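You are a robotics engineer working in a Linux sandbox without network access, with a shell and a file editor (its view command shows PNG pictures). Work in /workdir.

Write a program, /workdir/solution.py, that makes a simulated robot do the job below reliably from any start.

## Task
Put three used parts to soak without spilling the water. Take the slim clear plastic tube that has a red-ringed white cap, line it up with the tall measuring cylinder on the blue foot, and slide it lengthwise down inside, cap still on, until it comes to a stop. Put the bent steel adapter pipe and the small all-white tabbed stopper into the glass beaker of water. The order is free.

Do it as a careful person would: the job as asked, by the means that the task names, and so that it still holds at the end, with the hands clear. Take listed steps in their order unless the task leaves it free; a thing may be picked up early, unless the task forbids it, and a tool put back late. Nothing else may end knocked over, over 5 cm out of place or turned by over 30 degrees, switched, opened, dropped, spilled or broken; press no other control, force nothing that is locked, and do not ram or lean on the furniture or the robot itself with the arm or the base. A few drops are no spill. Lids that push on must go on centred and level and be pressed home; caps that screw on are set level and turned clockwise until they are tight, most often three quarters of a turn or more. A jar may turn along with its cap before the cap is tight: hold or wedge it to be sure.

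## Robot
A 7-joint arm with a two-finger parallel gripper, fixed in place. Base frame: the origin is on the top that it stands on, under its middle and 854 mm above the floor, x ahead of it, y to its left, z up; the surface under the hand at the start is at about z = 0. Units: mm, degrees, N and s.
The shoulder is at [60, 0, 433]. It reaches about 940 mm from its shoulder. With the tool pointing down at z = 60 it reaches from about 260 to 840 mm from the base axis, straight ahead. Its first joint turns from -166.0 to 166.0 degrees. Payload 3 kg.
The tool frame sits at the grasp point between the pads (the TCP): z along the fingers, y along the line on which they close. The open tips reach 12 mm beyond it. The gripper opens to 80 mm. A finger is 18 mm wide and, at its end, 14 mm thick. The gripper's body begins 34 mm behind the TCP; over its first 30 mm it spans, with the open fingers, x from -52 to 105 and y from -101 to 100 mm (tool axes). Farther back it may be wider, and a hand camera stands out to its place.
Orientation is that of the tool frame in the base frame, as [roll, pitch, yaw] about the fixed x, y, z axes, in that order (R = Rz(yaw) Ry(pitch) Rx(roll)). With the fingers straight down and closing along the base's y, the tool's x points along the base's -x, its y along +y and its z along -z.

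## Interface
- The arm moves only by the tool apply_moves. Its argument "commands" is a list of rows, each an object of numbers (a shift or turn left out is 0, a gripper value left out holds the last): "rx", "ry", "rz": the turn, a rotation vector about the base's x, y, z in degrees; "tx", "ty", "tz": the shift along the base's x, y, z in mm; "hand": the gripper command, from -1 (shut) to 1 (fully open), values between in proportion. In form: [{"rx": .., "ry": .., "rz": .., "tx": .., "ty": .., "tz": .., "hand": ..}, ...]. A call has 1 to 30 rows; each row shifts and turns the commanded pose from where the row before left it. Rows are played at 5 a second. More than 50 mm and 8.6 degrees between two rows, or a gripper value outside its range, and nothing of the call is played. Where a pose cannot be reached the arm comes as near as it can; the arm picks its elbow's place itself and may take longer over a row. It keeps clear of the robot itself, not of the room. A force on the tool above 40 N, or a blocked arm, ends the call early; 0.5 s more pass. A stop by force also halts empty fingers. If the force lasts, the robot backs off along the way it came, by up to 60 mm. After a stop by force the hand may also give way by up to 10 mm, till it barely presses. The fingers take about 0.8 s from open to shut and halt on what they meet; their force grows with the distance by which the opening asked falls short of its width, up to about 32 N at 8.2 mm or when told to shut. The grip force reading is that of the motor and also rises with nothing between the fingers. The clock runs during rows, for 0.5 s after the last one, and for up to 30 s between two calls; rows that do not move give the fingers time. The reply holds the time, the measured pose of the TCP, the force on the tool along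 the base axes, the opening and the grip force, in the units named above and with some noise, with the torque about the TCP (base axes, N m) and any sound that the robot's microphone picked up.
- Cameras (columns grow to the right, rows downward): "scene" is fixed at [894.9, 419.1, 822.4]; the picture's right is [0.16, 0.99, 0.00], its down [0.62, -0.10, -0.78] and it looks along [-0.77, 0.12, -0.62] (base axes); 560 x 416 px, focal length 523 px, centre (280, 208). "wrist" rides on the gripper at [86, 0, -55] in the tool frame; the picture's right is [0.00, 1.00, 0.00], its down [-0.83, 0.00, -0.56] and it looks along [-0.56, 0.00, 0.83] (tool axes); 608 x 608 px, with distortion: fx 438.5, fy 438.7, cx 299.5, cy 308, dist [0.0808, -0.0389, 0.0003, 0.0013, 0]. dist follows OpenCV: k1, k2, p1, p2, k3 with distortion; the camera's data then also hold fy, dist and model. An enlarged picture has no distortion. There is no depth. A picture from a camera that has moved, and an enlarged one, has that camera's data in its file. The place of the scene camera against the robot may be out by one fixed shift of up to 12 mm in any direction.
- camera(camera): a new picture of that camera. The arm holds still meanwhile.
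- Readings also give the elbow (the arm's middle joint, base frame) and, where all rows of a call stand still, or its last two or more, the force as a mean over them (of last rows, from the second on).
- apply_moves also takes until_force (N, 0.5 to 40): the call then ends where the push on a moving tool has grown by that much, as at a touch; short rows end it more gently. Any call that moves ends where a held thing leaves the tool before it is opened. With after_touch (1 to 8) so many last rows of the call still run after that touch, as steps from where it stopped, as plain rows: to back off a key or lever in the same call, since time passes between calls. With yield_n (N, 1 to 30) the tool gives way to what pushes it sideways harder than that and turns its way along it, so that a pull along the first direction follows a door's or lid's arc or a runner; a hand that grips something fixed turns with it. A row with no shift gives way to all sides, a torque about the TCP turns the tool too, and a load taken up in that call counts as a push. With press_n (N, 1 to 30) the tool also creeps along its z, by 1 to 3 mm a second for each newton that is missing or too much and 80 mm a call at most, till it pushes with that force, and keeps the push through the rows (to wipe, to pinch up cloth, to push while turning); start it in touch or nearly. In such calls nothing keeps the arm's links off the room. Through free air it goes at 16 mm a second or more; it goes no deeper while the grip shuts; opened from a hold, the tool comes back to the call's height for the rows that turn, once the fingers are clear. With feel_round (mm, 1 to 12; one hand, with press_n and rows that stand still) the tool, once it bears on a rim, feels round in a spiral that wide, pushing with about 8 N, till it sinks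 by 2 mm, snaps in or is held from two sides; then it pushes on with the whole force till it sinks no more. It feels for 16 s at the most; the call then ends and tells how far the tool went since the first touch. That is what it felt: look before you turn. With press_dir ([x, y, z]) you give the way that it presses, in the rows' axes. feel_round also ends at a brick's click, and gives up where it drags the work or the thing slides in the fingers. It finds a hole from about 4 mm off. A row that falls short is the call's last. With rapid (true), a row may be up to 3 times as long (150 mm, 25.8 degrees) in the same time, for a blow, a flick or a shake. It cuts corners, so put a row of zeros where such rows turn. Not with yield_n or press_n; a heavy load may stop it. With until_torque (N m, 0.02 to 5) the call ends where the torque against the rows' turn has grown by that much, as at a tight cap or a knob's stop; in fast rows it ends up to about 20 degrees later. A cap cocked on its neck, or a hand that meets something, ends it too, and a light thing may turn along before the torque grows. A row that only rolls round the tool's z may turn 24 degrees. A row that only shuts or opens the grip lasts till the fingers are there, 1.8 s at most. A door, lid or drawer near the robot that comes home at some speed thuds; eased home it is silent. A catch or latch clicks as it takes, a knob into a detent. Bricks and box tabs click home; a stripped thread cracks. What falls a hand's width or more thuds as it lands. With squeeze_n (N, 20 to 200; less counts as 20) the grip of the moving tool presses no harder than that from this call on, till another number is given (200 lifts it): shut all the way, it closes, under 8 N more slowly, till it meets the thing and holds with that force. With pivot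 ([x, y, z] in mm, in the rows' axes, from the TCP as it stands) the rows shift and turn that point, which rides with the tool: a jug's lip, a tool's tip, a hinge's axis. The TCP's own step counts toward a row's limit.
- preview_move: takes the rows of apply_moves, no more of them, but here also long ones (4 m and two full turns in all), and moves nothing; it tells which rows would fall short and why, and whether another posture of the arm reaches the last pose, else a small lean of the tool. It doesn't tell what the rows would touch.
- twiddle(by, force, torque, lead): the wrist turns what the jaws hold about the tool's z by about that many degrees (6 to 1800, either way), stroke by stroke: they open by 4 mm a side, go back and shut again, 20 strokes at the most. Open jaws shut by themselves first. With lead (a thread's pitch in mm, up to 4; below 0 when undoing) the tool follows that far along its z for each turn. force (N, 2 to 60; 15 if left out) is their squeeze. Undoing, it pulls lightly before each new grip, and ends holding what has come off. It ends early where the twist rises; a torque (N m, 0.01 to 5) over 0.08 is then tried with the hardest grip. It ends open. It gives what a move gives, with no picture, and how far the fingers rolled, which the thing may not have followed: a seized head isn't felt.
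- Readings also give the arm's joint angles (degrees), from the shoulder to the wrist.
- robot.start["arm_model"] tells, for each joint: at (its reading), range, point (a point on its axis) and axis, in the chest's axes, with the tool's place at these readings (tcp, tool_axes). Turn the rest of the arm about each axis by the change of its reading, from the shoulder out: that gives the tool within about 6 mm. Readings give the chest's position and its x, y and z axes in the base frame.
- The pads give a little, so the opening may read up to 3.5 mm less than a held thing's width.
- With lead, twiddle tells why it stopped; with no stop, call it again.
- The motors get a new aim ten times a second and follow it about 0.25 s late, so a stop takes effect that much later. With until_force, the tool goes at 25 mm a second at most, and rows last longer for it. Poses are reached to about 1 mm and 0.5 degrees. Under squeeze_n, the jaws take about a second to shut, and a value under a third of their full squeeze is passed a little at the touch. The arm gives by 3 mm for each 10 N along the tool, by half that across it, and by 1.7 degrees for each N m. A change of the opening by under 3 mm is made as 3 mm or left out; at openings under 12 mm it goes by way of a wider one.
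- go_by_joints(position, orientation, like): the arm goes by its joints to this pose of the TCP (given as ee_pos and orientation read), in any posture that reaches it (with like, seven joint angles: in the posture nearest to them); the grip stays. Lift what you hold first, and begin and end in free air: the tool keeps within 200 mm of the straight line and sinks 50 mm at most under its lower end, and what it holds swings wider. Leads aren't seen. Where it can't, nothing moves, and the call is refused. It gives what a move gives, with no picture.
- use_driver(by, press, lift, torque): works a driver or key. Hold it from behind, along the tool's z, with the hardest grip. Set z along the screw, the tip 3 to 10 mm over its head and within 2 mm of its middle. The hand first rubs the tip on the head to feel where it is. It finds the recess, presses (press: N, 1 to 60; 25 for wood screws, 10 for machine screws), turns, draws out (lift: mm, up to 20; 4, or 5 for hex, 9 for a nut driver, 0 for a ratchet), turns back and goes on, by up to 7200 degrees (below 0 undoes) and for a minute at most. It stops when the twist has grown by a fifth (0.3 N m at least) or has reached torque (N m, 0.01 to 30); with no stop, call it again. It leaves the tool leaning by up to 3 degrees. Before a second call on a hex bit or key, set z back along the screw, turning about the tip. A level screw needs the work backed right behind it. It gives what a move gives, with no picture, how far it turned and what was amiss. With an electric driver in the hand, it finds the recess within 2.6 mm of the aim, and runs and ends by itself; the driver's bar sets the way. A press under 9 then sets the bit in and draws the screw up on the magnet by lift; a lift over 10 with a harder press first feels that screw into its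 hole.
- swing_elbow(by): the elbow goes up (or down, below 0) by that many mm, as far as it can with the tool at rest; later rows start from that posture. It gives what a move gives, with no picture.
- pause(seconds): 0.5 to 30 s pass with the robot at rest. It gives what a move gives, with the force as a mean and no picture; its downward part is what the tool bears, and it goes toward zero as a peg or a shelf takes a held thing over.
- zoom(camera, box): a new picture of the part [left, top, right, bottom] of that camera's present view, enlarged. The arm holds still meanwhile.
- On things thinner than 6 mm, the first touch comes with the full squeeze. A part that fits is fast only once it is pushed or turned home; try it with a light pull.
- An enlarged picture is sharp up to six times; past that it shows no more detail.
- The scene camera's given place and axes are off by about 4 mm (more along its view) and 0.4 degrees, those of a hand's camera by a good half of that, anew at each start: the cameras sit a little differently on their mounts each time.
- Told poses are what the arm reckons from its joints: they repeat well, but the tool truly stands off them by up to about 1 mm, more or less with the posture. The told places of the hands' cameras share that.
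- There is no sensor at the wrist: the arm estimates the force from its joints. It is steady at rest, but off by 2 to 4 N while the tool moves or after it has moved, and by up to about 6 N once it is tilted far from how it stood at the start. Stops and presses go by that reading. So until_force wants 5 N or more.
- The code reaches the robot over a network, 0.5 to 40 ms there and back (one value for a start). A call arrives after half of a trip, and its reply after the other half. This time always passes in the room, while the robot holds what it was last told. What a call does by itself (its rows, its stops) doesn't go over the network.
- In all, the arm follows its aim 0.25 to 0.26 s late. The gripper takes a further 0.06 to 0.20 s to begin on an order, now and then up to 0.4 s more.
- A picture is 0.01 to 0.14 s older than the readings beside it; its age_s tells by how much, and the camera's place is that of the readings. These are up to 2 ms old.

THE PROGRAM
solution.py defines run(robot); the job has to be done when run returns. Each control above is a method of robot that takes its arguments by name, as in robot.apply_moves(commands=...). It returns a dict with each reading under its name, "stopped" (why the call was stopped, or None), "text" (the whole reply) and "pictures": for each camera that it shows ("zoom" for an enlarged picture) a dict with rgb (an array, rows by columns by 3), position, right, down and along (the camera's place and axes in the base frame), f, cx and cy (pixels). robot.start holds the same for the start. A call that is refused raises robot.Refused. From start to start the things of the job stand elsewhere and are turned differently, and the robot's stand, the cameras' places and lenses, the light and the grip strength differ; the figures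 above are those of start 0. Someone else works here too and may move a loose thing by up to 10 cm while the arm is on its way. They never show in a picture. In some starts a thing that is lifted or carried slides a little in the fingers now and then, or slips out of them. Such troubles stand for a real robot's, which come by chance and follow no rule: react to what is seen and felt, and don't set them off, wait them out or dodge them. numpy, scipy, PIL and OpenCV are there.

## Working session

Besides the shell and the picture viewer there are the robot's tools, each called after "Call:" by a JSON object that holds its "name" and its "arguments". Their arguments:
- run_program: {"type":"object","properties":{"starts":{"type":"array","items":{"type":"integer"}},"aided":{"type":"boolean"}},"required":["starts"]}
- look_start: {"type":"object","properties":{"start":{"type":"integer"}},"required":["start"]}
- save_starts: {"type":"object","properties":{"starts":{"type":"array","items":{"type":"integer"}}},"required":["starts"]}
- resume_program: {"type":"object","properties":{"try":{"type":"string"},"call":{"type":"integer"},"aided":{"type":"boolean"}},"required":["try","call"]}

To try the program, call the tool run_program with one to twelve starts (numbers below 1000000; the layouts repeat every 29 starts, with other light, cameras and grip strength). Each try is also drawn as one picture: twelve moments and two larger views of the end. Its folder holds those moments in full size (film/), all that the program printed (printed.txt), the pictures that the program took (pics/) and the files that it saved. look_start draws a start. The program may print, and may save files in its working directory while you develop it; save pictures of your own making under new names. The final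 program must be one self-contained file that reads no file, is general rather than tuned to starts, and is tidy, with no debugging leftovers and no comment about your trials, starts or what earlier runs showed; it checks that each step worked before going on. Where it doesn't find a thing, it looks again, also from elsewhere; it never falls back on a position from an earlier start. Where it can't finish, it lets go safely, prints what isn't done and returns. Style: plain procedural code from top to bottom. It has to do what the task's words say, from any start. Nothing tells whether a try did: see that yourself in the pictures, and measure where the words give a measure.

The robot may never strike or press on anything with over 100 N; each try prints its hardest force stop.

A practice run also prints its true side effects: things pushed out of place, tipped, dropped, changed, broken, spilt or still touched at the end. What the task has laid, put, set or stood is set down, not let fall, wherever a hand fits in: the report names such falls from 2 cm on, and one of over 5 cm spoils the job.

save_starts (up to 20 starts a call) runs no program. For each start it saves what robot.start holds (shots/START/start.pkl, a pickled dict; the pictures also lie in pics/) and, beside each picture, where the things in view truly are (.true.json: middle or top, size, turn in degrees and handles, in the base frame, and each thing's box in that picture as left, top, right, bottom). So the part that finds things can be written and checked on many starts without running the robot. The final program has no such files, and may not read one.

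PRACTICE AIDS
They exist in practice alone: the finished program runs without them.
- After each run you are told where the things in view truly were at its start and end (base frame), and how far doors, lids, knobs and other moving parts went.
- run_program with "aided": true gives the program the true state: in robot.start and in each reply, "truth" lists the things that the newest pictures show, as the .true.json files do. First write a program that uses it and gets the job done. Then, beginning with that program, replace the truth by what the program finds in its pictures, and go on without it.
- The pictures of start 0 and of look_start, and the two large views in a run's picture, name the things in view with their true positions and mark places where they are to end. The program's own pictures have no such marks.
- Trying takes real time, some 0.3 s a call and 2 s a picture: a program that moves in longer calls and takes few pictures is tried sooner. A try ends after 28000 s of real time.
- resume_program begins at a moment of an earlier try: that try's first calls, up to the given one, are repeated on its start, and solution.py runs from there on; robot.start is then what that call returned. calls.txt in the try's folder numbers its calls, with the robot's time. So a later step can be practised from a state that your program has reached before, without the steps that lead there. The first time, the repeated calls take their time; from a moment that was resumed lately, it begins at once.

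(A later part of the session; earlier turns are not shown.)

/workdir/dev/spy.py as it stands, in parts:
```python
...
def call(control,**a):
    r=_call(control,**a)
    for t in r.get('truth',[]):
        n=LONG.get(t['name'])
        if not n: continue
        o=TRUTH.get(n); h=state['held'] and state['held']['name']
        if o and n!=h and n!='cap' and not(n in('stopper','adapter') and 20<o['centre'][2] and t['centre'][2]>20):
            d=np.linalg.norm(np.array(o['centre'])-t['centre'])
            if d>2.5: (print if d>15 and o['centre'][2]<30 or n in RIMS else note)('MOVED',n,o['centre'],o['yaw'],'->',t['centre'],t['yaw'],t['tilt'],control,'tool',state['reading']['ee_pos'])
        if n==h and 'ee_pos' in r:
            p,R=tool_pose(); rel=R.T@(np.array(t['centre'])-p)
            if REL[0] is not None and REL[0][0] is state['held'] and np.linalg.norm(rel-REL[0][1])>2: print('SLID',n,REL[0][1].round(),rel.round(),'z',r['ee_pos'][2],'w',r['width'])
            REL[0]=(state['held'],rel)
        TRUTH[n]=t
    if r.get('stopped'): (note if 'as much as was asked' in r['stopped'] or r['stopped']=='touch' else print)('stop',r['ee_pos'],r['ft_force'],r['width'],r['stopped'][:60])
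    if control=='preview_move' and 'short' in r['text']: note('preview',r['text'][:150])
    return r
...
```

Call:
{"name": "run_program", "arguments": {"starts": [116,117,118,119,120,121,122,123,124,125,126,127], "aided": true}}

```text
start 116: the program ran to its end; ended at 565 s after 442 calls; force stops 0; side effects: none; picture: runs/032_start116/film.png
truly, at the start (base frame, mm): plastic reservoir tube middle [366.0, 497.0, 9.0], turned -135.0 degrees; measuring cylinder middle [296.0, 803.0, 121.0], turned 74.0 degrees; white tabbed stopper middle [6.0, 603.0, 6.0], turned 8.0 degrees; lab beaker middle [233.0, 591.0, 44.0], turned 155.0 degrees; bent steel adapter middle [68.0, 359.0, 5.0], turned -135.0 degrees; front carton flap middle [592.0, 455.0, 314.0], turned to 104.0 degrees (shut 0.0, open 180.0); back carton flap middle [639.0, 408.0, 314.0], turned to 104.0 degrees (shut 0.0, open 180.0)
truly, at the end (base frame, mm): plastic reservoir tube middle [373.0, 492.0, 9.0], turned -136.0 degrees; measuring cylinder middle [296.0, 803.0, 121.0], turned 74.0 degrees; white tabbed stopper middle [232.0, 608.0, 33.0], turned -175.0 degrees; lab beaker middle [233.0, 591.0, 44.0], turned 155.0 degrees; bent steel adapter middle [231.0, 590.0, 41.0], turned 171.0 degrees; front carton flap middle [592.0, 455.0, 314.0], turned to 104.0 degrees (shut 0.0, open 180.0); red-ringed cap middle [326.0, 540.0, 5.0], turned -136.0 degrees; tall carton middle [615.0, 431.0, 150.0], turned -135.0 degrees
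truly, parts that move: front carton flap turns from 0 (shut) to 180 (open) degrees: 104 at the start, 104 to 104 on the way, 104 at the end; back carton flap turns from 0 (shut) to 180 (open) degrees: 104 at the start, 104 to 104 on the way, 104 at the end; valve knob turns from 0 (shut) to 180 (open) degrees: -0 at the start, -0 to -0 on the way, -0 at the end
205 SLID tube [65.  0.  0.] [56. -0. 36.] z 79.5 w 16.8
206 the tube has slid by 64 mm in the fingers
206 taking the tube afresh
211 SLID tube [56. -1. 36.] [62.  0. 23.] z 43.4 w 16.5
215 SLID tube [62. -1. 22.] [65. -0. -2.] z 9.2 w 16.5
245 SLID tube [73. -1.  0.] [74. -1. 70.] z 79.1 w 16.5
246 the tube has shifted too far in the fingers
250 SLID tube [73. -0. 70.] [73. -0. 33.] z 41.9 w 16.5
253 SLID tube [73. -0. 33.] [74. -0.  1.] z 10.0 w 16.5
283 SLID tube [76.  1. -1.] [75. -1. 71.] z 79.8 w 16.2
284 the tube has shifted too far in the fingers
288 SLID tube [75. -1. 71.] [75. -0. 33.] z 41.9 w 16.2
291 SLID tube [75. -0. 33.] [75.  0.  1.] z 9.8 w 16.2
320 SLID tube [74.  1.  0.] [73.  0. 72.] z 80.0 w 16.2
321 the tube has shifted too far in the fingers
325 SLID tube [73.  0. 71.] [75. -0. 32.] z 41.3 w 16.2
328 SLID tube [75. -0. 32.] [74. -0.  1.] z 9.4 w 16.2
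358 SLID tube [75. -1.  0.] [73. -1. 71.] z 79.6 w 16.2
359 the tube has shifted too far in the fingers
364 SLID tube [74. -0. 71.] [74. -0. 33.] z 42.0 w 16.2
366 SLID tube [74. -0. 33.] [74.  0. -0.] z 8.8 w 16.2
397 SLID tube [74. -1.  1.] [74.  0. 70.] z 79.4 w 16.2
398 the tube has shifted too far in the fingers
403 SLID tube [74.  0. 70.] [74.  0. 32.] z 41.2 w 16.2
405 SLID tube [74.  0. 32.] [74.  0.  1.] z 10.0 w 16.2
435 SLID tube [74.  0.  0.] [74. -0. 71.] z 80.4 w 16.5
436 the tube has shifted too far in the fingers
441 SLID tube [74. -0. 71.] [74.  0. 32.] z 40.7 w 16.5
444 SLID tube [74. -0. 32.] [74.  0.  1.] z 10.1 w 16.5
473 SLID tube [72.  0.  1.] [73. -0. 70.] z 79.4 w 16.5
474 the tube has shifted too far in the fingers
479 SLID tube [73. -0. 70.] [73. -1. 32.] z 41.4 w 16.5
482 SLID tube [73. -0. 33.] [73.  0.  1.] z 10.2 w 16.5
511 SLID tube [73.  0.  1.] [73. -1. 71.] z 79.8 w 16.5
512 the tube has shifted too far in the fingers
516 SLID tube [73. -1. 70.] [73.  0. 32.] z 41.3 w 16.5
519 SLID tube [73.  0. 32.] [73.  0.  1.] z 9.6 w 17.2
548 SLID tube [74. -1.  0.] [73. -1. 71.] z 79.6 w 16.5
549 the tube has shifted too far in the fingers
554 SLID tube [73. -0. 70.] [74.  0. 32.] z 41.6 w 16.5
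557 SLID tube [74. -1. 32.] [73.  1.  2.] z 10.4 w 16.5
565 not done: the tube is not in the cylinder

start 117: the program ran to its end; ended at 261 s after 198 calls; force stops 0; side effects: none; picture: runs/032_start117/film.png
truly, at the start (base frame, mm): plastic reservoir tube middle [331.0, 461.0, 9.0], turned -135.0 degrees; measuring cylinder middle [293.0, 780.0, 121.0], turned -40.0 degrees; white tabbed stopper middle [191.0, 443.0, 6.0], turned 18.0 degrees; lab beaker middle [156.0, 706.0, 44.0], turned 73.0 degrees; bent steel adapter middle [33.0, 324.0, 5.0], turned -135.0 degrees
truly, at the end (base frame, mm): plastic reservoir tube middle [293.0, 779.0, 196.0], turned -120.0 degrees; measuring cylinder middle [293.0, 780.0, 121.0], turned -40.0 degrees; white tabbed stopper middle [146.0, 701.0, 33.0], turned -82.0 degrees; lab beaker middle [156.0, 706.0, 44.0], turned 72.0 degrees; bent steel adapter middle [162.0, 712.0, 42.0], turned -44.0 degrees; red-ringed cap middle [293.0, 779.0, 255.0], turned -120.0 degrees
truly, parts that move: front carton flap turns from 0 (shut) to 180 (open) degrees: 104 at the start, 104 to 104 on the way, 104 at the end; back carton flap turns from 0 (shut) to 180 (open) degrees: 104 at the start, 104 to 104 on the way, 104 at the end; valve knob turns from 0 (shut) to 180 (open) degrees: -0 at the start, -0 to -0 on the way, -0 at the end

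start 118: the program ran to its end; ended at 254 s after 200 calls; force stops 0; side effects: none; picture: runs/032_start118/film.png
truly, at the start (base frame, mm): plastic reservoir tube middle [331.0, 532.0, 9.0], turned -135.0 degrees; measuring cylinder middle [370.0, 688.0, 121.0], turned -56.0 degrees; white tabbed stopper middle [208.0, 721.0, 6.0], turned -150.0 degrees; lab beaker middle [27.0, 678.0, 44.0], turned 113.0 degrees; bent steel adapter middle [33.0, 394.0, 5.0], turned -135.0 degrees
truly, at the end (base frame, mm): plastic reservoir tube middle [369.0, 689.0, 196.0], turned -120.0 degrees; measuring cylinder middle [370.0, 688.0, 121.0], turned -57.0 degrees; lab beaker middle [27.0, 678.0, 44.0], turned 113.0 degrees; bent steel adapter middle [27.0, 679.0, 42.0], turned -56.0 degrees; red-ringed cap middle [369.0, 689.0, 255.0], turned -120.0 degrees; front carton flap middle [556.0, 490.0, 314.0], turned to 104.0 degrees (shut 0.0, open 180.0); tall carton middle [580.0, 467.0, 150.0], turned -135.0 degrees
truly, parts that move: front carton flap turns from 0 (shut) to 180 (open) degrees: 104 at the start, 104 to 104 on the way, 104 at the end; back carton flap turns from 0 (shut) to 180 (open) degrees: 104 at the start, 104 to 104 on the way, 104 at the end; valve knob turns from 0 (shut) to 180 (open) degrees: -0 at the start, -0 to -0 on the way, -0 at the end

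start 119: the program ran to its end; ended at 257 s after 198 calls; force stops 0; side effects: none; picture: runs/032_start119/film.png
truly, at the start (base frame, mm): plastic reservoir tube middle [366.0, 497.0, 9.0], turned -135.0 degrees; measuring cylinder middle [279.0, 838.0, 121.0], turned 180.0 degrees; white tabbed stopper middle [257.0, 458.0, 6.0], turned 32.0 degrees; lab beaker middle [228.0, 707.0, 44.0], turned 42.0 degrees; bent steel adapter middle [68.0, 359.0, 5.0], turned -135.0 degrees; front carton flap middle [591.0, 455.0, 314.0], turned to 104.0 degrees (shut 0.0, open 180.0); back carton flap middle [639.0, 408.0, 314.0], turned to 104.0 degrees (shut 0.0, open 180.0)
truly, at the end (base frame, mm): plastic reservoir tube middle [279.0, 838.0, 196.0], turned -165.0 degrees; measuring cylinder middle [279.0, 838.0, 121.0], turned 180.0 degrees; white tabbed stopper middle [222.0, 692.0, 33.0], turned 165.0 degrees; lab beaker middle [228.0, 707.0, 44.0], turned 42.0 degrees; bent steel adapter middle [232.0, 709.0, 42.0], turned -56.0 degrees; red-ringed cap middle [279.0, 838.0, 255.0], turned -165.0 degrees
truly, parts that move: front carton flap turns from 0 (shut) to 180 (open) degrees: 104 at the start, 104 to 104 on the way, 104 at the end; back carton flap turns from 0 (shut) to 180 (open) degrees: 104 at the start, 104 to 104 on the way, 104 at the end; valve knob turns from 0 (shut) to 180 (open) degrees: -0 at the start, -0 to -0 on the way, -0 at the end

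start 120: the program ran to its end; ended at 279 s after 212 calls; force stops 0; side effects: none; picture: runs/032_start120/film.png
truly, at the start (base frame, mm): plastic reservoir tube middle [560.0, 92.0, 9.0], turned 180.0 degrees; measuring cylinder middle [663.0, 220.0, 121.0], turned 67.0 degrees; white tabbed stopper middle [368.0, 341.0, 6.0], turned 21.0 degrees; lab beaker middle [263.0, 400.0, 44.0], turned 32.0 degrees; bent steel adapter middle [252.0, 205.0, 5.0], turned 180.0 degrees
truly, at the end (base frame, mm): plastic reservoir tube middle [663.0, 220.0, 196.0], turned 180.0 degrees; measuring cylinder middle [663.0, 220.0, 121.0], turned 67.0 degrees; lab beaker middle [263.0, 400.0, 44.0], turned 32.0 degrees; red-ringed cap middle [663.0, 220.0, 255.0], turned 180.0 degrees; front carton flap middle [690.0, -97.0, 314.0], turned to 104.0 degrees (shut 0.0, open 180.0); back carton flap middle [690.0, -164.0, 314.0], turned to 104.0 degrees (shut 0.0, open 180.0)
truly, parts that move: front carton flap turns from 0 (shut) to 180 (open) degrees: 104 at the start, 104 to 104 on the way, 104 at the end; back carton flap turns from 0 (shut) to 180 (open) degrees: 104 at the start, 104 to 104 on the way, 104 at the end; valve knob turns from 0 (shut) to 180 (open) degrees: -0 at the start, -0 to -0 on the way, -0 at the end
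74 the stopper is no longer where it was

start 121: the program ran to its end; ended at 344 s after 259 calls; force stops 0; side effects: none; picture: runs/032_start121/film.png
truly, at the start (base frame, mm): plastic reservoir tube middle [560.0, 142.0, 9.0], turned 180.0 degrees; measuring cylinder middle [466.0, 215.0, 121.0], turned -95.0 degrees; white tabbed stopper middle [651.0, 455.0, 6.0], turned 73.0 degrees; lab beaker middle [274.0, 414.0, 44.0], turned 23.0 degrees; bent steel adapter middle [252.0, 255.0, 5.0], turned 180.0 degrees; front carton flap middle [690.0, -47.0, 314.0], turned to 104.0 degrees (shut 0.0, open 180.0); back carton flap middle [690.0, -113.0, 314.0], turned to 104.0 degrees (shut 0.0, open 180.0); tall carton middle [690.0, -80.0, 150.0], turned 180.0 degrees
truly, at the end (base frame, mm): plastic reservoir tube middle [467.0, 213.0, 196.0], turned -31.0 degrees; measuring cylinder middle [466.0, 215.0, 121.0], turned -95.0 degrees; white tabbed stopper middle [254.0, 409.0, 30.0], turned 34.0 degrees; lab beaker middle [274.0, 414.0, 44.0], turned 23.0 degrees; bent steel adapter middle [277.0, 415.0, 42.0], turned 3.0 degrees; red-ringed cap middle [467.0, 213.0, 255.0], turned -31.0 degrees; front carton flap middle [690.0, -47.0, 314.0], turned to 104.0 degrees (shut 0.0, open 180.0); back carton flap middle [690.0, -113.0, 314.0], turned to 104.0 degrees (shut 0.0, open 180.0); small zip bag middle [399.0, 59.0, 6.0]
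truly, parts that move: front carton flap turns from 0 (shut) to 180 (open) degrees: 104 at the start, 104 to 104 on the way, 104 at the end; back carton flap turns from 0 (shut) to 180 (open) degrees: 104 at the start, 104 to 104 on the way, 104 at the end; valve knob turns from 0 (shut) to 180 (open) degrees: -0 at the start, -0 to -0 on the way, -0 at the end
191 moving the tube to where it can be taken properly
254 SLID tube [58.  1. 38.] [24.  2. 74.] z 82.3 w 16.4
256 the tube has slid by 73 mm in the fingers
256 taking the tube afresh
260 SLID tube [25.  2. 73.] [42.  1. 60.] z 46.6 w 16.1
264 SLID tube [43.  2. 60.] [49.  2. 52.] z 31.2 w 16.1

start 122: the program ran to its end; ended at 431 s after 311 calls; force stops 0; side effects: none; picture: runs/032_start122/film.png
truly, at the start (base frame, mm): plastic reservoir tube middle [366.0, 497.0, 9.0], turned -135.0 degrees; measuring cylinder middle [252.0, 596.0, 121.0], turned 42.0 degrees; white tabbed stopper middle [345.0, 791.0, 6.0], turned 64.0 degrees; lab beaker middle [113.0, 511.0, 44.0], turned 164.0 degrees; bent steel adapter middle [68.0, 359.0, 5.0], turned -135.0 degrees; front carton flap middle [591.0, 455.0, 314.0], turned to 104.0 degrees (shut 0.0, open 180.0); back carton flap middle [639.0, 408.0, 314.0], turned to 104.0 degrees (shut 0.0, open 180.0)
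truly, at the end (base frame, mm): plastic reservoir tube middle [251.0, 595.0, 196.0], turned -90.0 degrees; measuring cylinder middle [251.0, 593.0, 121.0], turned 42.0 degrees; white tabbed stopper middle [345.0, 791.0, 6.0], turned 64.0 degrees; lab beaker middle [114.0, 512.0, 44.0], turned 163.0 degrees; bent steel adapter middle [114.0, 509.0, 45.0], turned -162.0 degrees; red-ringed cap middle [251.0, 595.0, 255.0], turned -90.0 degrees; front carton flap middle [591.0, 455.0, 314.0], turned to 104.0 degrees (shut 0.0, open 180.0)
truly, parts that move: front carton flap turns from 0 (shut) to 180 (open) degrees: 104 at the start, 104 to 104 on the way, 104 at the end; back carton flap turns from 0 (shut) to 180 (open) degrees: 104 at the start, 104 to 104 on the way, 104 at the end; valve knob turns from 0 (shut) to 180 (open) degrees: -0 at the start, -0 to -0 on the way, -0 at the end
74 standing the cylinder aside to get at the stopper
100 there is no room to take the stopper
143 there is no room to take the stopper
164 there is no room to take the stopper
184 there is no room to take the stopper
205 there is no room to take the stopper
265 the adapter has slid by 14 mm in the fingers
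389 there is no room to take the stopper
398 there is no room to take the stopper
407 there is no room to take the stopper
415 there is no room to take the stopper
424 there is no room to take the stopper
431 not done: the stopper is not in the beaker

start 123: the program ran to its end; ended at 259 s after 198 calls; force stops 0; side effects: none; picture: runs/032_start123/film.png
truly, at the start (base frame, mm): plastic reservoir tube middle [331.0, 532.0, 9.0], turned -135.0 degrees; measuring cylinder middle [176.0, 605.0, 121.0], turned 56.0 degrees; white tabbed stopper middle [377.0, 655.0, 6.0], turned -166.0 degrees; lab beaker middle [36.0, 693.0, 44.0], turned 39.0 degrees; bent steel adapter middle [33.0, 394.0, 5.0], turned -135.0 degrees
truly, at the end (base frame, mm): plastic reservoir tube middle [175.0, 604.0, 196.0], turned -75.0 degrees; measuring cylinder middle [176.0, 605.0, 121.0], turned 56.0 degrees; lab beaker middle [36.0, 693.0, 44.0], turned 39.0 degrees; bent steel adapter middle [40.0, 693.0, 53.0], turned -153.0 degrees; red-ringed cap middle [175.0, 604.0, 255.0], turned -75.0 degrees; front carton flap middle [556.0, 490.0, 314.0], turned to 104.0 degrees (shut 0.0, open 180.0)
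truly, parts that move: front carton flap turns from 0 (shut) to 180 (open) degrees: 104 at the start, 104 to 104 on the way, 104 at the end; back carton flap turns from 0 (shut) to 180 (open) degrees: 104 at the start, 104 to 104 on the way, 104 at the end; valve knob turns from 0 (shut) to 180 (open) degrees: -0 at the start, -0 to -0 on the way, -0 at the end
91 SLID stopper [-3. -1. 11.] [-3.  1. 12.] z 340.2 w 17.8
156 SLID adapter [23. 18. 29.] [21. 18. 31.] z 194.5 w 11.3

start 124: the program ran to its end; ended at 781 s after 609 calls; force stops 0; side effects: none; picture: runs/032_start124/film.png
truly, at the start (base frame, mm): plastic reservoir tube middle [610.0, 92.0, 9.0], turned 180.0 degrees; measuring cylinder middle [496.0, 279.0, 121.0], turned -40.0 degrees; white tabbed stopper middle [416.0, 357.0, 6.0], turned -73.0 degrees; lab beaker middle [332.0, 416.0, 44.0], turned 72.0 degrees; bent steel adapter middle [302.0, 205.0, 5.0], turned 180.0 degrees
truly, at the end (base frame, mm): plastic reservoir tube middle [498.0, 280.0, 196.0], turned -90.0 degrees; measuring cylinder middle [496.0, 279.0, 121.0], turned -40.0 degrees; white tabbed stopper middle [433.0, 355.0, 6.0], turned -76.0 degrees; lab beaker middle [332.0, 416.0, 44.0], turned 72.0 degrees; bent steel adapter middle [296.0, 205.0, 5.0], turned -174.0 degrees; red-ringed cap middle [498.0, 280.0, 255.0], turned -90.0 degrees; long-port rubber valve middle [324.0, 37.0, 15.0], turned 100.0 degrees; valve knob middle [282.0, 16.0, 15.0], turned to -0.0 degrees (shut 0.0, open 180.0)
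truly, parts that move: front carton flap turns from 0 (shut) to 180 (open) degrees: 104 at the start, 104 to 104 on the way, 104 at the end; back carton flap turns from 0 (shut) to 180 (open) degrees: 104 at the start, 104 to 104 on the way, 104 at the end; valve knob turns from 0 (shut) to 180 (open) degrees: -0 at the start, -0 to -0 on the way, -0 at the end
87 SLID stopper [-1. -0.  5.] [-2.  0.  8.] z 191.4 w 18.1
91 searching the bench for the beaker
140 searching the bench for the beaker
164 SLID stopper [-4. -1.  9.] [-7. -0.  9.] z 473.7 w 18.1
167 SLID stopper [-7. -0.  9.] [-10.  -1.   8.] z 473.7 w 18.1
189 the beaker is nowhere to be seen
192 SLID stopper [-10.  -0.   9.] [-12.   0.   9.] z 415.3 w 18.1
253 searching the bench for the beaker
279 SLID adapter [28. 17. 27.] [27. 17. 29.] z 562.9 w 11.2
286 SLID adapter [26. 17. 29.] [25. 17. 31.] z 564.1 w 11.2
294 SLID adapter [25. 16. 31.] [22. 16. 35.] z 377.3 w 11.2
297 searching the bench for the beaker
302 SLID adapter [23. 17. 36.] [21. 17. 38.] z 436.9 w 11.1
340 SLID adapter [18. 17. 40.] [16. 17. 42.] z 332.4 w 11.1
344 the beaker is nowhere to be seen
350 SLID adapter [18. 16. 41.] [14. 16. 43.] z 415.3 w 11.1
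354 SLID adapter [14. 17. 44.] [20. 18. 39.] z 44.6 w 11.1
357 SLID adapter [19. 17. 38.] [28. 18. 24.] z 16.9 w 11.1
358 SLID adapter [28. 18. 24.] [27. 17. 27.] z 18.7 w 11.1
369 moving the tube to where it can be taken properly
514 searching the bench for the beaker
516 SLID stopper [-1.  0.  5.] [-3.  1.  7.] z 400.8 w 18.1
520 SLID stopper [-3.  1.  7.] [-5.  0.  9.] z 482.0 w 18.1
562 searching the bench for the beaker
567 SLID stopper [-5. -1.  9.] [-8. -0.  9.] z 436.8 w 18.1
589 SLID stopper [-8. -1.  9.] [-10.   0.   8.] z 473.9 w 18.1
611 the beaker is nowhere to be seen
671 searching the bench for the beaker
697 SLID adapter [29. 17. 21.] [28. 17. 23.] z 563.2 w 11.3
702 SLID adapter [29. 17. 22.] [27. 17. 25.] z 563.8 w 11.3
710 SLID adapter [28. 16. 25.] [27. 17. 27.] z 378.0 w 11.3
712 SLID adapter [27. 17. 27.] [25. 17. 29.] z 192.5 w 11.3
713 searching the bench for the beaker
720 SLID adapter [25. 17. 29.] [24. 16. 32.] z 472.4 w 11.3
740 SLID adapter [23. 17. 32.] [20. 17. 34.] z 473.9 w 11.3
760 the beaker is nowhere to be seen
773 SLID adapter [21. 18. 34.] [29. 18. 21.] z 12.9 w 11.3
780 not done: the stopper is not in the beaker
780 not done: the adapter is not in the beaker

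start 125: the program ran to its end; ended at 258 s after 198 calls; force stops 0; side effects: none; picture: runs/032_start125/film.png
truly, at the start (base frame, mm): plastic reservoir tube middle [366.0, 497.0, 9.0], turned -135.0 degrees; measuring cylinder middle [257.0, 655.0, 121.0], turned -10.0 degrees; white tabbed stopper middle [18.0, 589.0, 6.0], turned -179.0 degrees; lab beaker middle [78.0, 646.0, 44.0], turned -2.0 degrees; bent steel adapter middle [68.0, 359.0, 5.0], turned -135.0 degrees; front carton flap middle [592.0, 455.0, 314.0], turned to 104.0 degrees (shut 0.0, open 180.0); back carton flap middle [639.0, 408.0, 314.0], turned to 104.0 degrees (shut 0.0, open 180.0)
truly, at the end (base frame, mm): plastic reservoir tube middle [257.0, 657.0, 196.0], turned -105.0 degrees; measuring cylinder middle [257.0, 656.0, 121.0], turned -10.0 degrees; white tabbed stopper middle [61.0, 642.0, 33.0], turned 46.0 degrees; lab beaker middle [78.0, 646.0, 44.0], turned -2.0 degrees; bent steel adapter middle [81.0, 645.0, 42.0], turned -48.0 degrees; red-ringed cap middle [257.0, 657.0, 255.0], turned -105.0 degrees
truly, parts that move: front carton flap turns from 0 (shut) to 180 (open) degrees: 104 at the start, 104 to 104 on the way, 104 at the end; back carton flap turns from 0 (shut) to 180 (open) degrees: 104 at the start, 104 to 104 on the way, 104 at the end; valve knob turns from 0 (shut) to 180 (open) degrees: -0 at the start, -0 to -0 on the way, -0 at the end

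start 126: the program ran to its end; ended at 312 s after 219 calls; force stops 0; side effects: none; picture: runs/032_start126/film.png
truly, at the start (base frame, mm): plastic reservoir tube middle [402.0, 461.0, 9.0], turned -135.0 degrees; measuring cylinder middle [218.0, 443.0, 121.0], turned 73.0 degrees; white tabbed stopper middle [400.0, 738.0, 6.0], turned -57.0 degrees; lab beaker middle [-3.0, 475.0, 44.0], turned -57.0 degrees; bent steel adapter middle [104.0, 324.0, 5.0], turned -135.0 degrees
truly, at the end (base frame, mm): plastic reservoir tube middle [217.0, 442.0, 196.0], turned -34.0 degrees; measuring cylinder middle [218.0, 443.0, 121.0], turned 73.0 degrees; white tabbed stopper middle [-14.0, 483.0, 33.0], turned 100.0 degrees; lab beaker middle [-3.0, 474.0, 44.0], turned -57.0 degrees; bent steel adapter middle [-2.0, 471.0, 42.0], turned 23.0 degrees; red-ringed cap middle [217.0, 442.0, 255.0], turned -34.0 degrees
truly, parts that move: front carton flap turns from 0 (shut) to 180 (open) degrees: 104 at the start, 104 to 104 on the way, 104 at the end; back carton flap turns from 0 (shut) to 180 (open) degrees: 104 at the start, 104 to 104 on the way, 104 at the end; valve knob turns from 0 (shut) to 180 (open) degrees: -0 at the start, -0 to -0 on the way, -0 at the end
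201 moving the tube to where it can be taken properly

start 127: the program ran to its end; ended at 293 s after 221 calls; force stops 0; side effects: none; picture: runs/032_start127/film.png
truly, at the start (base frame, mm): plastic reservoir tube middle [610.0, 42.0, 9.0], turned 180.0 degrees; measuring cylinder middle [711.0, 150.0, 121.0], turned -138.0 degrees; white tabbed stopper middle [647.0, 263.0, 6.0], turned 97.0 degrees; lab beaker middle [237.0, 268.0, 44.0], turned 157.0 degrees; bent steel adapter middle [302.0, 155.0, 5.0], turned 180.0 degrees; front carton flap middle [740.0, -147.0, 314.0], turned to 104.0 degrees (shut 0.0, open 180.0); back carton flap middle [740.0, -213.0, 314.0], turned to 104.0 degrees (shut 0.0, open 180.0)
truly, at the end (base frame, mm): plastic reservoir tube middle [711.0, 152.0, 196.0], turned 179.0 degrees; measuring cylinder middle [711.0, 150.0, 121.0], turned -138.0 degrees; red-ringed cap middle [711.0, 152.0, 255.0], turned 179.0 degrees; front carton flap middle [740.0, -147.0, 314.0], turned to 104.0 degrees (shut 0.0, open 180.0); back carton flap middle [740.0, -213.0, 314.0], turned to 104.0 degrees (shut 0.0, open 180.0); tall carton middle [740.0, -180.0, 150.0], turned 180.0 degrees
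truly, parts that move: front carton flap turns from 0 (shut) to 180 (open) degrees: 104 at the start, 104 to 104 on the way, 104 at the end; back carton flap turns from 0 (shut) to 180 (open) degrees: 104 at the start, 104 to 104 on the way, 104 at the end; valve knob turns from 0 (shut) to 180 (open) degrees: -0 at the start, -0 to -0 on the way, -0 at the end
188 moving the tube to where it can be taken properly
```

```bash
cd /workdir; sed -i "s/>2: print('SLID'/>2: note('SLID'/" dev/spy.py; echo 116; awk '$1>=185 && $1<=290' runs/032_start116/notes.txt | cut -c1-190; echo; echo 122; awk '$1>=40 && $1<=145' runs/032_start122/notes.txt | cut -c1-190; echo; echo 124; awk '$1>=40 && $1<=140' runs/032_start124/notes.txt | grep -v SLID| cut -c1-190; echo 121;  awk '$1>=225 && $1<=300' runs/032_start121/notes.txt | cut -c1-190; echo 120;  awk '$1>=50 && $1<=90' runs/032_start120/notes.txt | cut -c1-190
```

```text
116
194 fit tube 1.02 [-2.5  4.5] rough 1.11 cam z 133
205 >> SLID tube [65.  0.  0.] [56. -0. 36.] z 79.5 w 16.8
206 track tube 0.41 slide 63.6 [array([0.3, 0.9, 1.7]), array([ 14.3,   1.9, -55.6])]
206 >> the tube has slid by 64 mm in the fingers
206 >> taking the tube afresh
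206 plan 2 cost 23 gap 11 end [322. 544.  10.] z [ 0. -0. -1.] h 80
211 >> SLID tube [56. -1. 36.] [62.  0. 23.] z 43.4 w 16.5
215 >> SLID tube [62. -1. 22.] [65. -0. -2.] z 9.2 w 16.5
217 MOVED tube [368.0, 497.0, 11.0] -137.0 -> [370.0, 495.0, 9.0] -136.0 90 apply_moves tool [323.1, 544.2, 9.2]
223 plan 1 cost 58 gap 60 end [320. 533. 357.] z [ 0.49 -0.28 -0.83] h 378
226 fit tube 1.05 [-2.6  4. ] rough 0.73 cam z 449
226 plan 2 cost 41 gap 11 end [323. 545.  10.] z [ 0. -0. -1.] h 400
236 fit tube 0.89 [-4.1  7. ] rough 1.05 cam z 133
242 MOVED tube [370.0, 495.0, 9.0] -136.0 -> [373.0, 492.0, 9.0] -136.0 90 apply_moves tool [322.6, 544.6, 9.6]
245 >> SLID tube [73. -1.  0.] [74. -1. 70.] z 79.1 w 16.5
246 track tube 0.11 slide 70.1 [array([ -4.7,   1.9, -34.4]), array([  2.4,   0.4, -98.9])]
246 >> the tube has shifted too far in the fingers
246 plan 2 cost 23 gap 11 end [323. 545.  10.] z [ 0. -0. -1.] h 80
250 >> SLID tube [73. -0. 70.] [73. -0. 33.] z 41.9 w 16.5
253 >> SLID tube [73. -0. 33.] [74. -0.  1.] z 10.0 w 16.5
260 plan 1 cost 58 gap 60 end [323. 529. 357.] z [ 0.48 -0.28 -0.83] h 378
264 fit tube 0.98 [-6.5  8.8] rough 0.7 cam z 449
264 plan 2 cost 48 gap 9 end [322. 547.  10.] z [ 0. -0. -1.] h 400
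273 fit tube 0.83 [-7.  10.3] rough 0.98 cam z 132
283 >> SLID tube [76.  1. -1.] [75. -1. 71.] z 79.8 w 16.2
284 track tube 0.11 slide 84.6 [array([-10.2,  -0.2, -22. ]), array([  1.4,   1.5, -99.6])]
284 >> the tube has shifted too far in the fingers
284 plan 2 cost 30 gap 9 end [322. 547.  10.] z [ 0. -0. -1.] h 80
288 >> SLID tube [75. -1. 71.] [75. -0. 33.] z 41.9 w 16.2

122
41 chart ['cylinder 0.69 [0. 2.]', 'beaker 0.42 [-1.  1.]', 'stopper 1.00 [1. 1.]', 'adapter 0.44 [-0.8  1.2]', 'tube 0.42 [-0.  1.]'] 382 [ 1.32  1.37  2.48 -0.11  0.32 -0.07]
59 plan 1 cost 61 gap 60 end [309. 776. 357.] z [ 0.51  0.24 -0.83] h 460
65 fit stopper 0.97 [-1.3  0.1] rough 1.33 cam z 451
65 plan none
65 plan none
65 plan 1 cost 58 gap 60 end [216. 580. 357.] z [ 0.5   0.26 -0.83] h 358
74 fit cylinder 1.41 [-0.6  0.3] rough 0.4 cam z 450
74 plan none
74 plan none
74 plan none
74 plan none
74 plan none
74 plan none
74 plan none
74 plan none
74 plan 5 cost 179 gap 7 end [393. 701.  12.] z [ 0.05  0.63 -0.78] h 400
74 plan 5 cost 33 gap 60 end [201. 683. 221.] z [ 0.  0. -1.] h 400
74 >> standing the cylinder aside to get at the stopper
85 fit cylinder 1.21 [0.  0.6] rough 1.41 cam z 346
100 plan none
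100 >> there is no room to take the stopper
103 plan 1 cost 58 gap 60 end [162. 693. 357.] z [ 0.55 -0.11 -0.83] h 378
106 fit cylinder 1.44 [-0.8  0.5] rough 0.47 cam z 450
106 plan 5 cost 5 gap 60 end [251. 596. 221.] z [ 0.  0. -1.] h 400
114 fit cylinder 1.23 [-0.8  0.5] rough 1.44 cam z 345
129 plan 1 cost 59 gap 60 end [307. 775. 357.] z [ 0.51  0.24 -0.83] h 349
135 fit stopper 0.96 [-1.1  0.4] rough 1.19 cam z 450
135 plan none
135 plan none
135 plan 1 cost 58 gap 60 end [216. 579. 357.] z [ 0.5   0.26 -0.83] h 357
143 fit cylinder 1.41 [0.  0.8] rough 0.4 cam z 450
143 plan none
143 plan none
143 plan none
143 plan none
143 plan none
143 plan none
143 plan none
143 plan none
143 plan none
143 plan none
143 plan none
143 plan none
143 >> there is no room to take the stopper

124
56 plan 1 cost 58 gap 60 end [415. 398. 357.] z [ 0.   -0.56 -0.83] h 460
61 fit stopper 0.94 [-0.3 -0.1] rough 0.99 cam z 450
61 plan 2 cost 91 gap 5 end [415. 357.  11.] z [ 0.21  0.   -0.98] h 400
71 fit stopper 0.14 [ 2.4 -1.3] rough 0.94 cam z 116
81 plan 1 cost 38 gap 51 end [351. 369. 192.] z [-0.62  0.08 -0.78] h 181
88 fit beaker 0.41 [ 0.1 -0.8] rough 0.74 cam z 279
88 plan 1 cost 35 gap 52 end [347. 368. 192.] z [-0.62  0.08 -0.78] h 192
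91 fit beaker 0.39 [ 0.1 -0.8] rough 0.73 cam z 280
91 >> searching the bench for the beaker
91 plan 1 cost 16 gap 21 end [-36. 492. 563.] z [ 0.49 -0.05 -0.87] h 482
105 plan 1 cost 13 gap 20 end [231. 473. 564.] z [-0.5   0.03 -0.87] h 564
112 plan 1 cost 4 gap 60 end [348. 411. 563.] z [ 0.31 -0.39 -0.87] h 564
118 plan 1 cost 4 gap 60 end [519. 206. 564.] z [-0.32  0.38 -0.87] h 563
126 plan 1 cost 4 gap 60 end [555.  78. 563.] z [-0.06 -0.49 -0.87] h 564
132 plan 1 cost 38 gap 60 end [284. 412. 193.] z [ 0.32 -0.53 -0.78] h 378
140 fit beaker 0.45 [-1.5 -2.3] rough 0.69 cam z 281
140 >> searching the bench for the beaker
140 plan 1 cost 2 gap 60 end [475. 147. 473.] z [ 0.02 -0.5  -0.87] h 437
121
225 plan 1 cost 57 gap 60 end [581. 177. 358.] z [ 0.22  0.52 -0.83] h 349
230 fit tube 0.75 [-3.6 -0.2] rough 0.76 cam z 451
230 plan 2 cost 8 gap 45 end [594. 271.  12.] z [-0.02 -0.5  -0.87] h 400
244 fit tube 0.61 [-3.1 -0.7] rough 0.75 cam z 171
252 MOVED tube [596.0, 202.0, 8.0] 179.0 -> [590.0, 202.0, 8.0] 177.0 92 apply_moves tool [593.1, 271.4, 12.5]
254 >> SLID tube [58.  1. 38.] [24.  2. 74.] z 82.3 w 16.4
256 track tube 0.42 slide 72.6 [array([ 1.4, -3.7, -3.3]), array([ 49.5,  -4. , -50.6])]
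256 >> the tube has slid by 73 mm in the fingers
256 >> taking the tube afresh
256 plan 2 cost 0 gap 45 end [594. 271.  12.] z [-0.02 -0.5  -0.87] h 82
260 >> SLID tube [25.  2. 73.] [42.  1. 60.] z 46.6 w 16.1
264 >> SLID tube [43.  2. 60.] [49.  2. 52.] z 31.2 w 16.1
264 stop [593.6, 278.5, 31.2] [2.6, 5.0, 1.6] 16.1 stopped in row 7: the force on the tool changed by as much a
266 MOVED tube [590.0, 211.0, 12.0] 179.0 -> [590.0, 212.0, 5.0] 177.0 89 apply_moves tool [593.6, 278.2, 33.9]
272 plan 1 cost 57 gap 60 end [606. 268. 358.] z [-0.21 -0.52 -0.83] h 378
275 fit tube 0.78 [-2.1 -0.1] rough 0.7 cam z 450
275 plan 2 cost 3 gap 52 end [592. 281.  12.] z [-0.03 -0.5  -0.87] h 400
284 fit tube 0.66 [-2.1 -0.1] rough 0.78 cam z 173
291 MOVED tube [590.0, 212.0, 5.0] 177.0 -> [587.0, 212.0, 6.0] 176.0 89 apply_moves tool [591.7, 280.9, 12.6]
295 track tube 0.81 slide 0.3 [array([ 1.8, -0.2, -3.2]), array([ 1.6, -0.2, -3.3])]
295 plan 1 cost 58 gap 52 end [506. 246. 363.] z [ 0.09 -0.62 -0.78] h 266
120
59 plan 1 cost 60 gap 55 end [366. 381. 357.] z [ 0.03 -0.56 -0.83] h 461
64 fit stopper 0.94 [-0.6  0.2] rough 1.27 cam z 449
64 plan 2 cost 4 gap 44 end [370. 342.  12.] z [-0.5  -0.16 -0.85] h 400
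74 fit stopper 0.02 [-0.3  0.2] rough 0.94 cam z 173
74 >> the stopper is no longer where it was
78 plan 1 cost 57 gap 60 end [408. 344. 357.] z [-0.56 -0.03 -0.83] h 378
81 fit stopper 0.94 [0.3 0.5] rough 1.26 cam z 450
81 plan 2 cost 2 gap 32 end [371. 342.  12.] z [-0.53 -0.03 -0.85] h 400
89 fit stopper 0.38 [0.6 0.2] rough 0.94 cam z 174
```

```bash
cd /workdir; for s in 116 124 120; do echo $s; grep -n "camera\|zoom" runs/032_start$s/calls.txt | head -32 | tr '\n' ';'; echo; ls runs/032_start$s/pics | grep png | head -34 | tr '\n' ' '; echo; done; cat dev/mont.py; cat dev/data.py
```

```text
116
5:5 6.5 s camera;8:8 8.9 s camera;13:13 15.1 s camera;16:16 17.2 s camera;21:21 22.1 s camera;24:24 24.3 s camera;29:29 30.4 s camera;32:32 32.3 s camera;37:37 37.2 s camera;40:40 39.2 s camera;46:46 66.2 s camera;47:47 66.2 s zoom;55:55 74.8 s camera;61:61 83.9 s camera;67:67 90.1 s camera;68:68 90.1 s zoom;76:76 97.5 s camera;79:79 101.1 s camera;88:88 111.4 s camera;89:89 111.4 s zoom;97:97 118.3 s camera;98:98 118.5 s zoom;106:106 127.5 s camera;112:112 136.5 s camera;118:118 143.0 s camera;119:119 143.1 s zoom;126:126 155.8 s camera;129:129 162.7 s camera;138:138 176.0 s camera;139:139 176.1 s zoom;146:146 181.6 s camera;147:147 181.8 s zoom;
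000_scene.png 000_wrist.png 006_wrist.png 009_wrist.png 015_wrist.png 019_wrist.png 024_wrist.png 028_wrist.png 034_wrist.png 037_wrist.png 043_wrist.png 046_wrist.png 054_wrist.png 055_zoom.png 064_wrist.png 072_wrist.png 079_wrist.png 080_zoom.png 090_wrist.png 093_wrist.png 104_wrist.png 105_zoom.png 114_wrist.png 115_zoom.png 124_wrist.png 131_wrist.png 138_wrist.png 139_zoom.png 148_wrist.png 152_wrist.png 162_wrist.png 163_zoom.png 171_wrist.png 172_zoom.png 
124
5:5 6.6 s camera;8:8 8.6 s camera;13:13 14.7 s camera;16:16 16.6 s camera;21:21 21.5 s camera;24:24 23.7 s camera;30:30 30.6 s camera;33:33 32.5 s camera;38:38 37.4 s camera;41:41 39.4 s camera;47:47 61.2 s camera;48:48 61.3 s zoom;56:56 71.4 s camera;63:63 81.1 s camera;69:69 88.3 s camera;70:70 88.3 s zoom;74:74 91.0 s camera;75:75 91.0 s zoom;82:82 104.6 s camera;87:87 112.4 s camera;92:92 118.5 s camera;97:97 126.4 s camera;102:102 132.5 s camera;107:107 140.1 s camera;108:108 140.1 s zoom;114:114 147.8 s camera;119:119 153.9 s camera;124:124 161.7 s camera;129:129 167.8 s camera;135:135 175.3 s camera;141:141 181.9 s camera;146:146 189.3 s camera;
000_scene.png 000_wrist.png 006_wrist.png 009_wrist.png 015_wrist.png 019_wrist.png 024_wrist.png 028_wrist.png 035_wrist.png 038_wrist.png 044_wrist.png 047_wrist.png 055_wrist.png 056_zoom.png 066_wrist.png 074_wrist.png 082_wrist.png 083_zoom.png 087_wrist.png 088_zoom.png 098_wrist.png 104_wrist.png 110_wrist.png 116_wrist.png 122_wrist.png 128_wrist.png 129_zoom.png 136_wrist.png 141_wrist.png 147_wrist.png 153_wrist.png 159_wrist.png 166_wrist.png 172_wrist.png 
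120
5:5 4.3 s camera;8:8 6.7 s camera;13:13 11.9 s camera;16:16 13.9 s camera;22:22 20.9 s camera;25:25 22.9 s camera;31:31 29.5 s camera;34:34 31.7 s camera;40:40 38.5 s camera;43:43 40.6 s camera;50:50 64.3 s camera;51:51 64.4 s zoom;59:59 73.9 s camera;66:66 81.3 s camera;67:67 81.3 s zoom;75:75 88.7 s camera;81:81 97.7 s camera;87:87 103.5 s camera;88:88 103.6 s zoom;95:95 110.2 s camera;98:98 113.8 s camera;107:107 124.4 s camera;108:108 124.5 s zoom;115:115 130.2 s camera;116:116 130.4 s zoom;124:124 141.6 s camera;130:130 150.7 s camera;136:136 160.2 s camera;137:137 160.2 s zoom;143:143 169.4 s camera;146:146 176.2 s camera;155:155 191.2 s camera;
000_scene.png 000_wrist.png 005_wrist.png 009_wrist.png 015_wrist.png 018_wrist.png 025_wrist.png 029_wrist.png 036_wrist.png 039_wrist.png 046_wrist.png 050_wrist.png 059_wrist.png 060_zoom.png 069_wrist.png 077_wrist.png 078_zoom.png 088_wrist.png 095_wrist.png 102_wrist.png 103_zoom.png 112_wrist.png 115_wrist.png 126_wrist.png 127_zoom.png 135_wrist.png 136_zoom.png 145_wrist.png 152_wrist.png 159_wrist.png 160_zoom.png 167_wrist.png 171_wrist.png 181_wrist.png 
import sys,cv2,numpy as np
out=sys.argv[1]; cols=int(sys.argv[2]); size=int(sys.argv[3]); fs=sys.argv[4:]
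ims=[]
for f in fs:
    im=cv2.imread(f); s=size/max(im.shape[:2]); im=cv2.resize(im,None,fx=s,fy=s,interpolation=cv2.INTER_AREA if s<1 else cv2.INTER_CUBIC)
    c=np.zeros((size,size,3),np.uint8); c[:im.shape[0],:im.shape[1]]=im[:size,:size]
    cv2.putText(c,'/'.join(f.split('/')[-3::2])[:40],(3,12),0,.4,(0,255,255),1); ims.append(c)
while len(ims)%cols: ims.append(np.zeros_like(ims[0]))
cv2.imwrite(out,np.vstack([np.hstack(ims[i:i+cols]) for i in range(0,len(ims),cols)]))
import sys,glob,json,pickle,time,os,numpy as np,cv2
from scipy.spatial.transform import Rotation
np.set_printoptions(precision=2,suppress=True,linewidth=200)
def source(*parts):
    G={}; exec(''.join(open('/workdir/src/'+f).read()+'\n' for f in parts),G); return G
def load_pic(f):
    p=json.load(open(f.replace('.png','.json')))
    for k in('position','right','down','along'): p[k]=np.array(p[k],float)
    p['rgb']=cv2.imread(f)[:,:,::-1].copy(); p['file']=f
    if 'dist' in p:
        K=np.array([[p['f'],0,p['cx']],[0,p.get('fy',p['f']),p['cy']],[0,0,1]]); K2=K.copy(); K2[1,1]=p['f']
        p['rgb']=cv2.remap(p['rgb'],*cv2.initUndistortRectifyMap(K,np.array(p['dist'],float),None,K2,p['rgb'].shape[1::-1],cv2.CV_32FC1),cv2.INTER_CUBIC,borderMode=cv2.BORDER_REPLICATE)
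    return p
def load_run(d):
    log=pickle.load(open(d+'/log.pkl','rb'))
    fs=sorted(f for f in glob.glob(d+'/pics/*.png') if not os.path.basename(f).startswith('000') and 'scene' not in f)
    assert len(fs)==len(log),(d,len(fs),len(log))
    out=[]
    for f,l in zip(fs,log):
        p=load_pic(f); p.update(tag=l['tag'],kind=l['kind'],truth=l['truth'],reading=l['reading'],held=l['held'],width=l['reading']['width']); p['tool']=(np.array(l['reading']['ee_pos']),Rotation.from_euler('xyz',l['reading']['orientation'],degrees=True).as_matrix()); out.append(p)
    return out
def runs(pat='0[01]*'):
    return [d for d in sorted(glob.glob('/workdir/runs/'+pat)) if os.path.exists(d+'/log.pkl') and int(os.path.basename(d)[:3])>=9]
def true_thing(G,truth,n):
    t=truth.get(n)
    if not t: return None
    c=np.array(t['centre']); A=G['turn'](G['UP'],t['yaw']-180); UP=G['UP']
    if n in G['RIMS'] or n=='stopper': return {'at':G['at_height'](c,G['LEVELS'][n]),'axes':np.eye(3)}
    if n=='tube': return {'at':c+A@[0,65,0],'axes':G['frame'](UP,A@[0,-1.,0])}
    return {'at':G['at_height'](c+A@[17.4,-3.5,0],3),'axes':G['frame'](UP,A@[0,1.,0])}
def err(G,name,th,tr):
    a=lambda t:np.degrees(np.arctan2(t['axes'][1,0],t['axes'][0,0]))
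    d=(th['at']-tr['at'])[:2]
    return f"{th['score']:.2f}[{d[0]:.1f},{d[1]:.1f}"+(f",{(a(th)-a(tr)+180)%360-180:.0f}d{'' if th['axes'][2,2]*tr['axes'][2,2]>0 else 'M'}" if name in('tube','adapter') else '')+']'
def pmap(f,items):
    import multiprocessing as mp
    cv2.setNumThreads(1)
    with mp.Pool(2) as p:
        for r in p.imap(f,items):
            if r: print(r,flush=True)
```

```bash
cd /workdir; A=runs/032_start116/pics; B=runs/032_start124/pics; C=runs/032_start120/pics; ls $A | grep png | sed -n 33,42p | tr '\n' ' '; python dev/mont.py /tmp/m.png 3 430 $A/172_zoom.png $(ls $A/*wrist.png | sed -n 28,29p) $B/082_wrist.png $B/083_zoom.png $B/066_wrist.png $C/069_wrist.png $C/088_wrist.png runs/032_start122/film/04*
```

```text
171_wrist.png 172_zoom.png 181_wrist.png 188_wrist.png 191_wrist.png 206_wrist.png 207_zoom.png 215_wrist.png 221_wrist.png 224_wrist.png 
```

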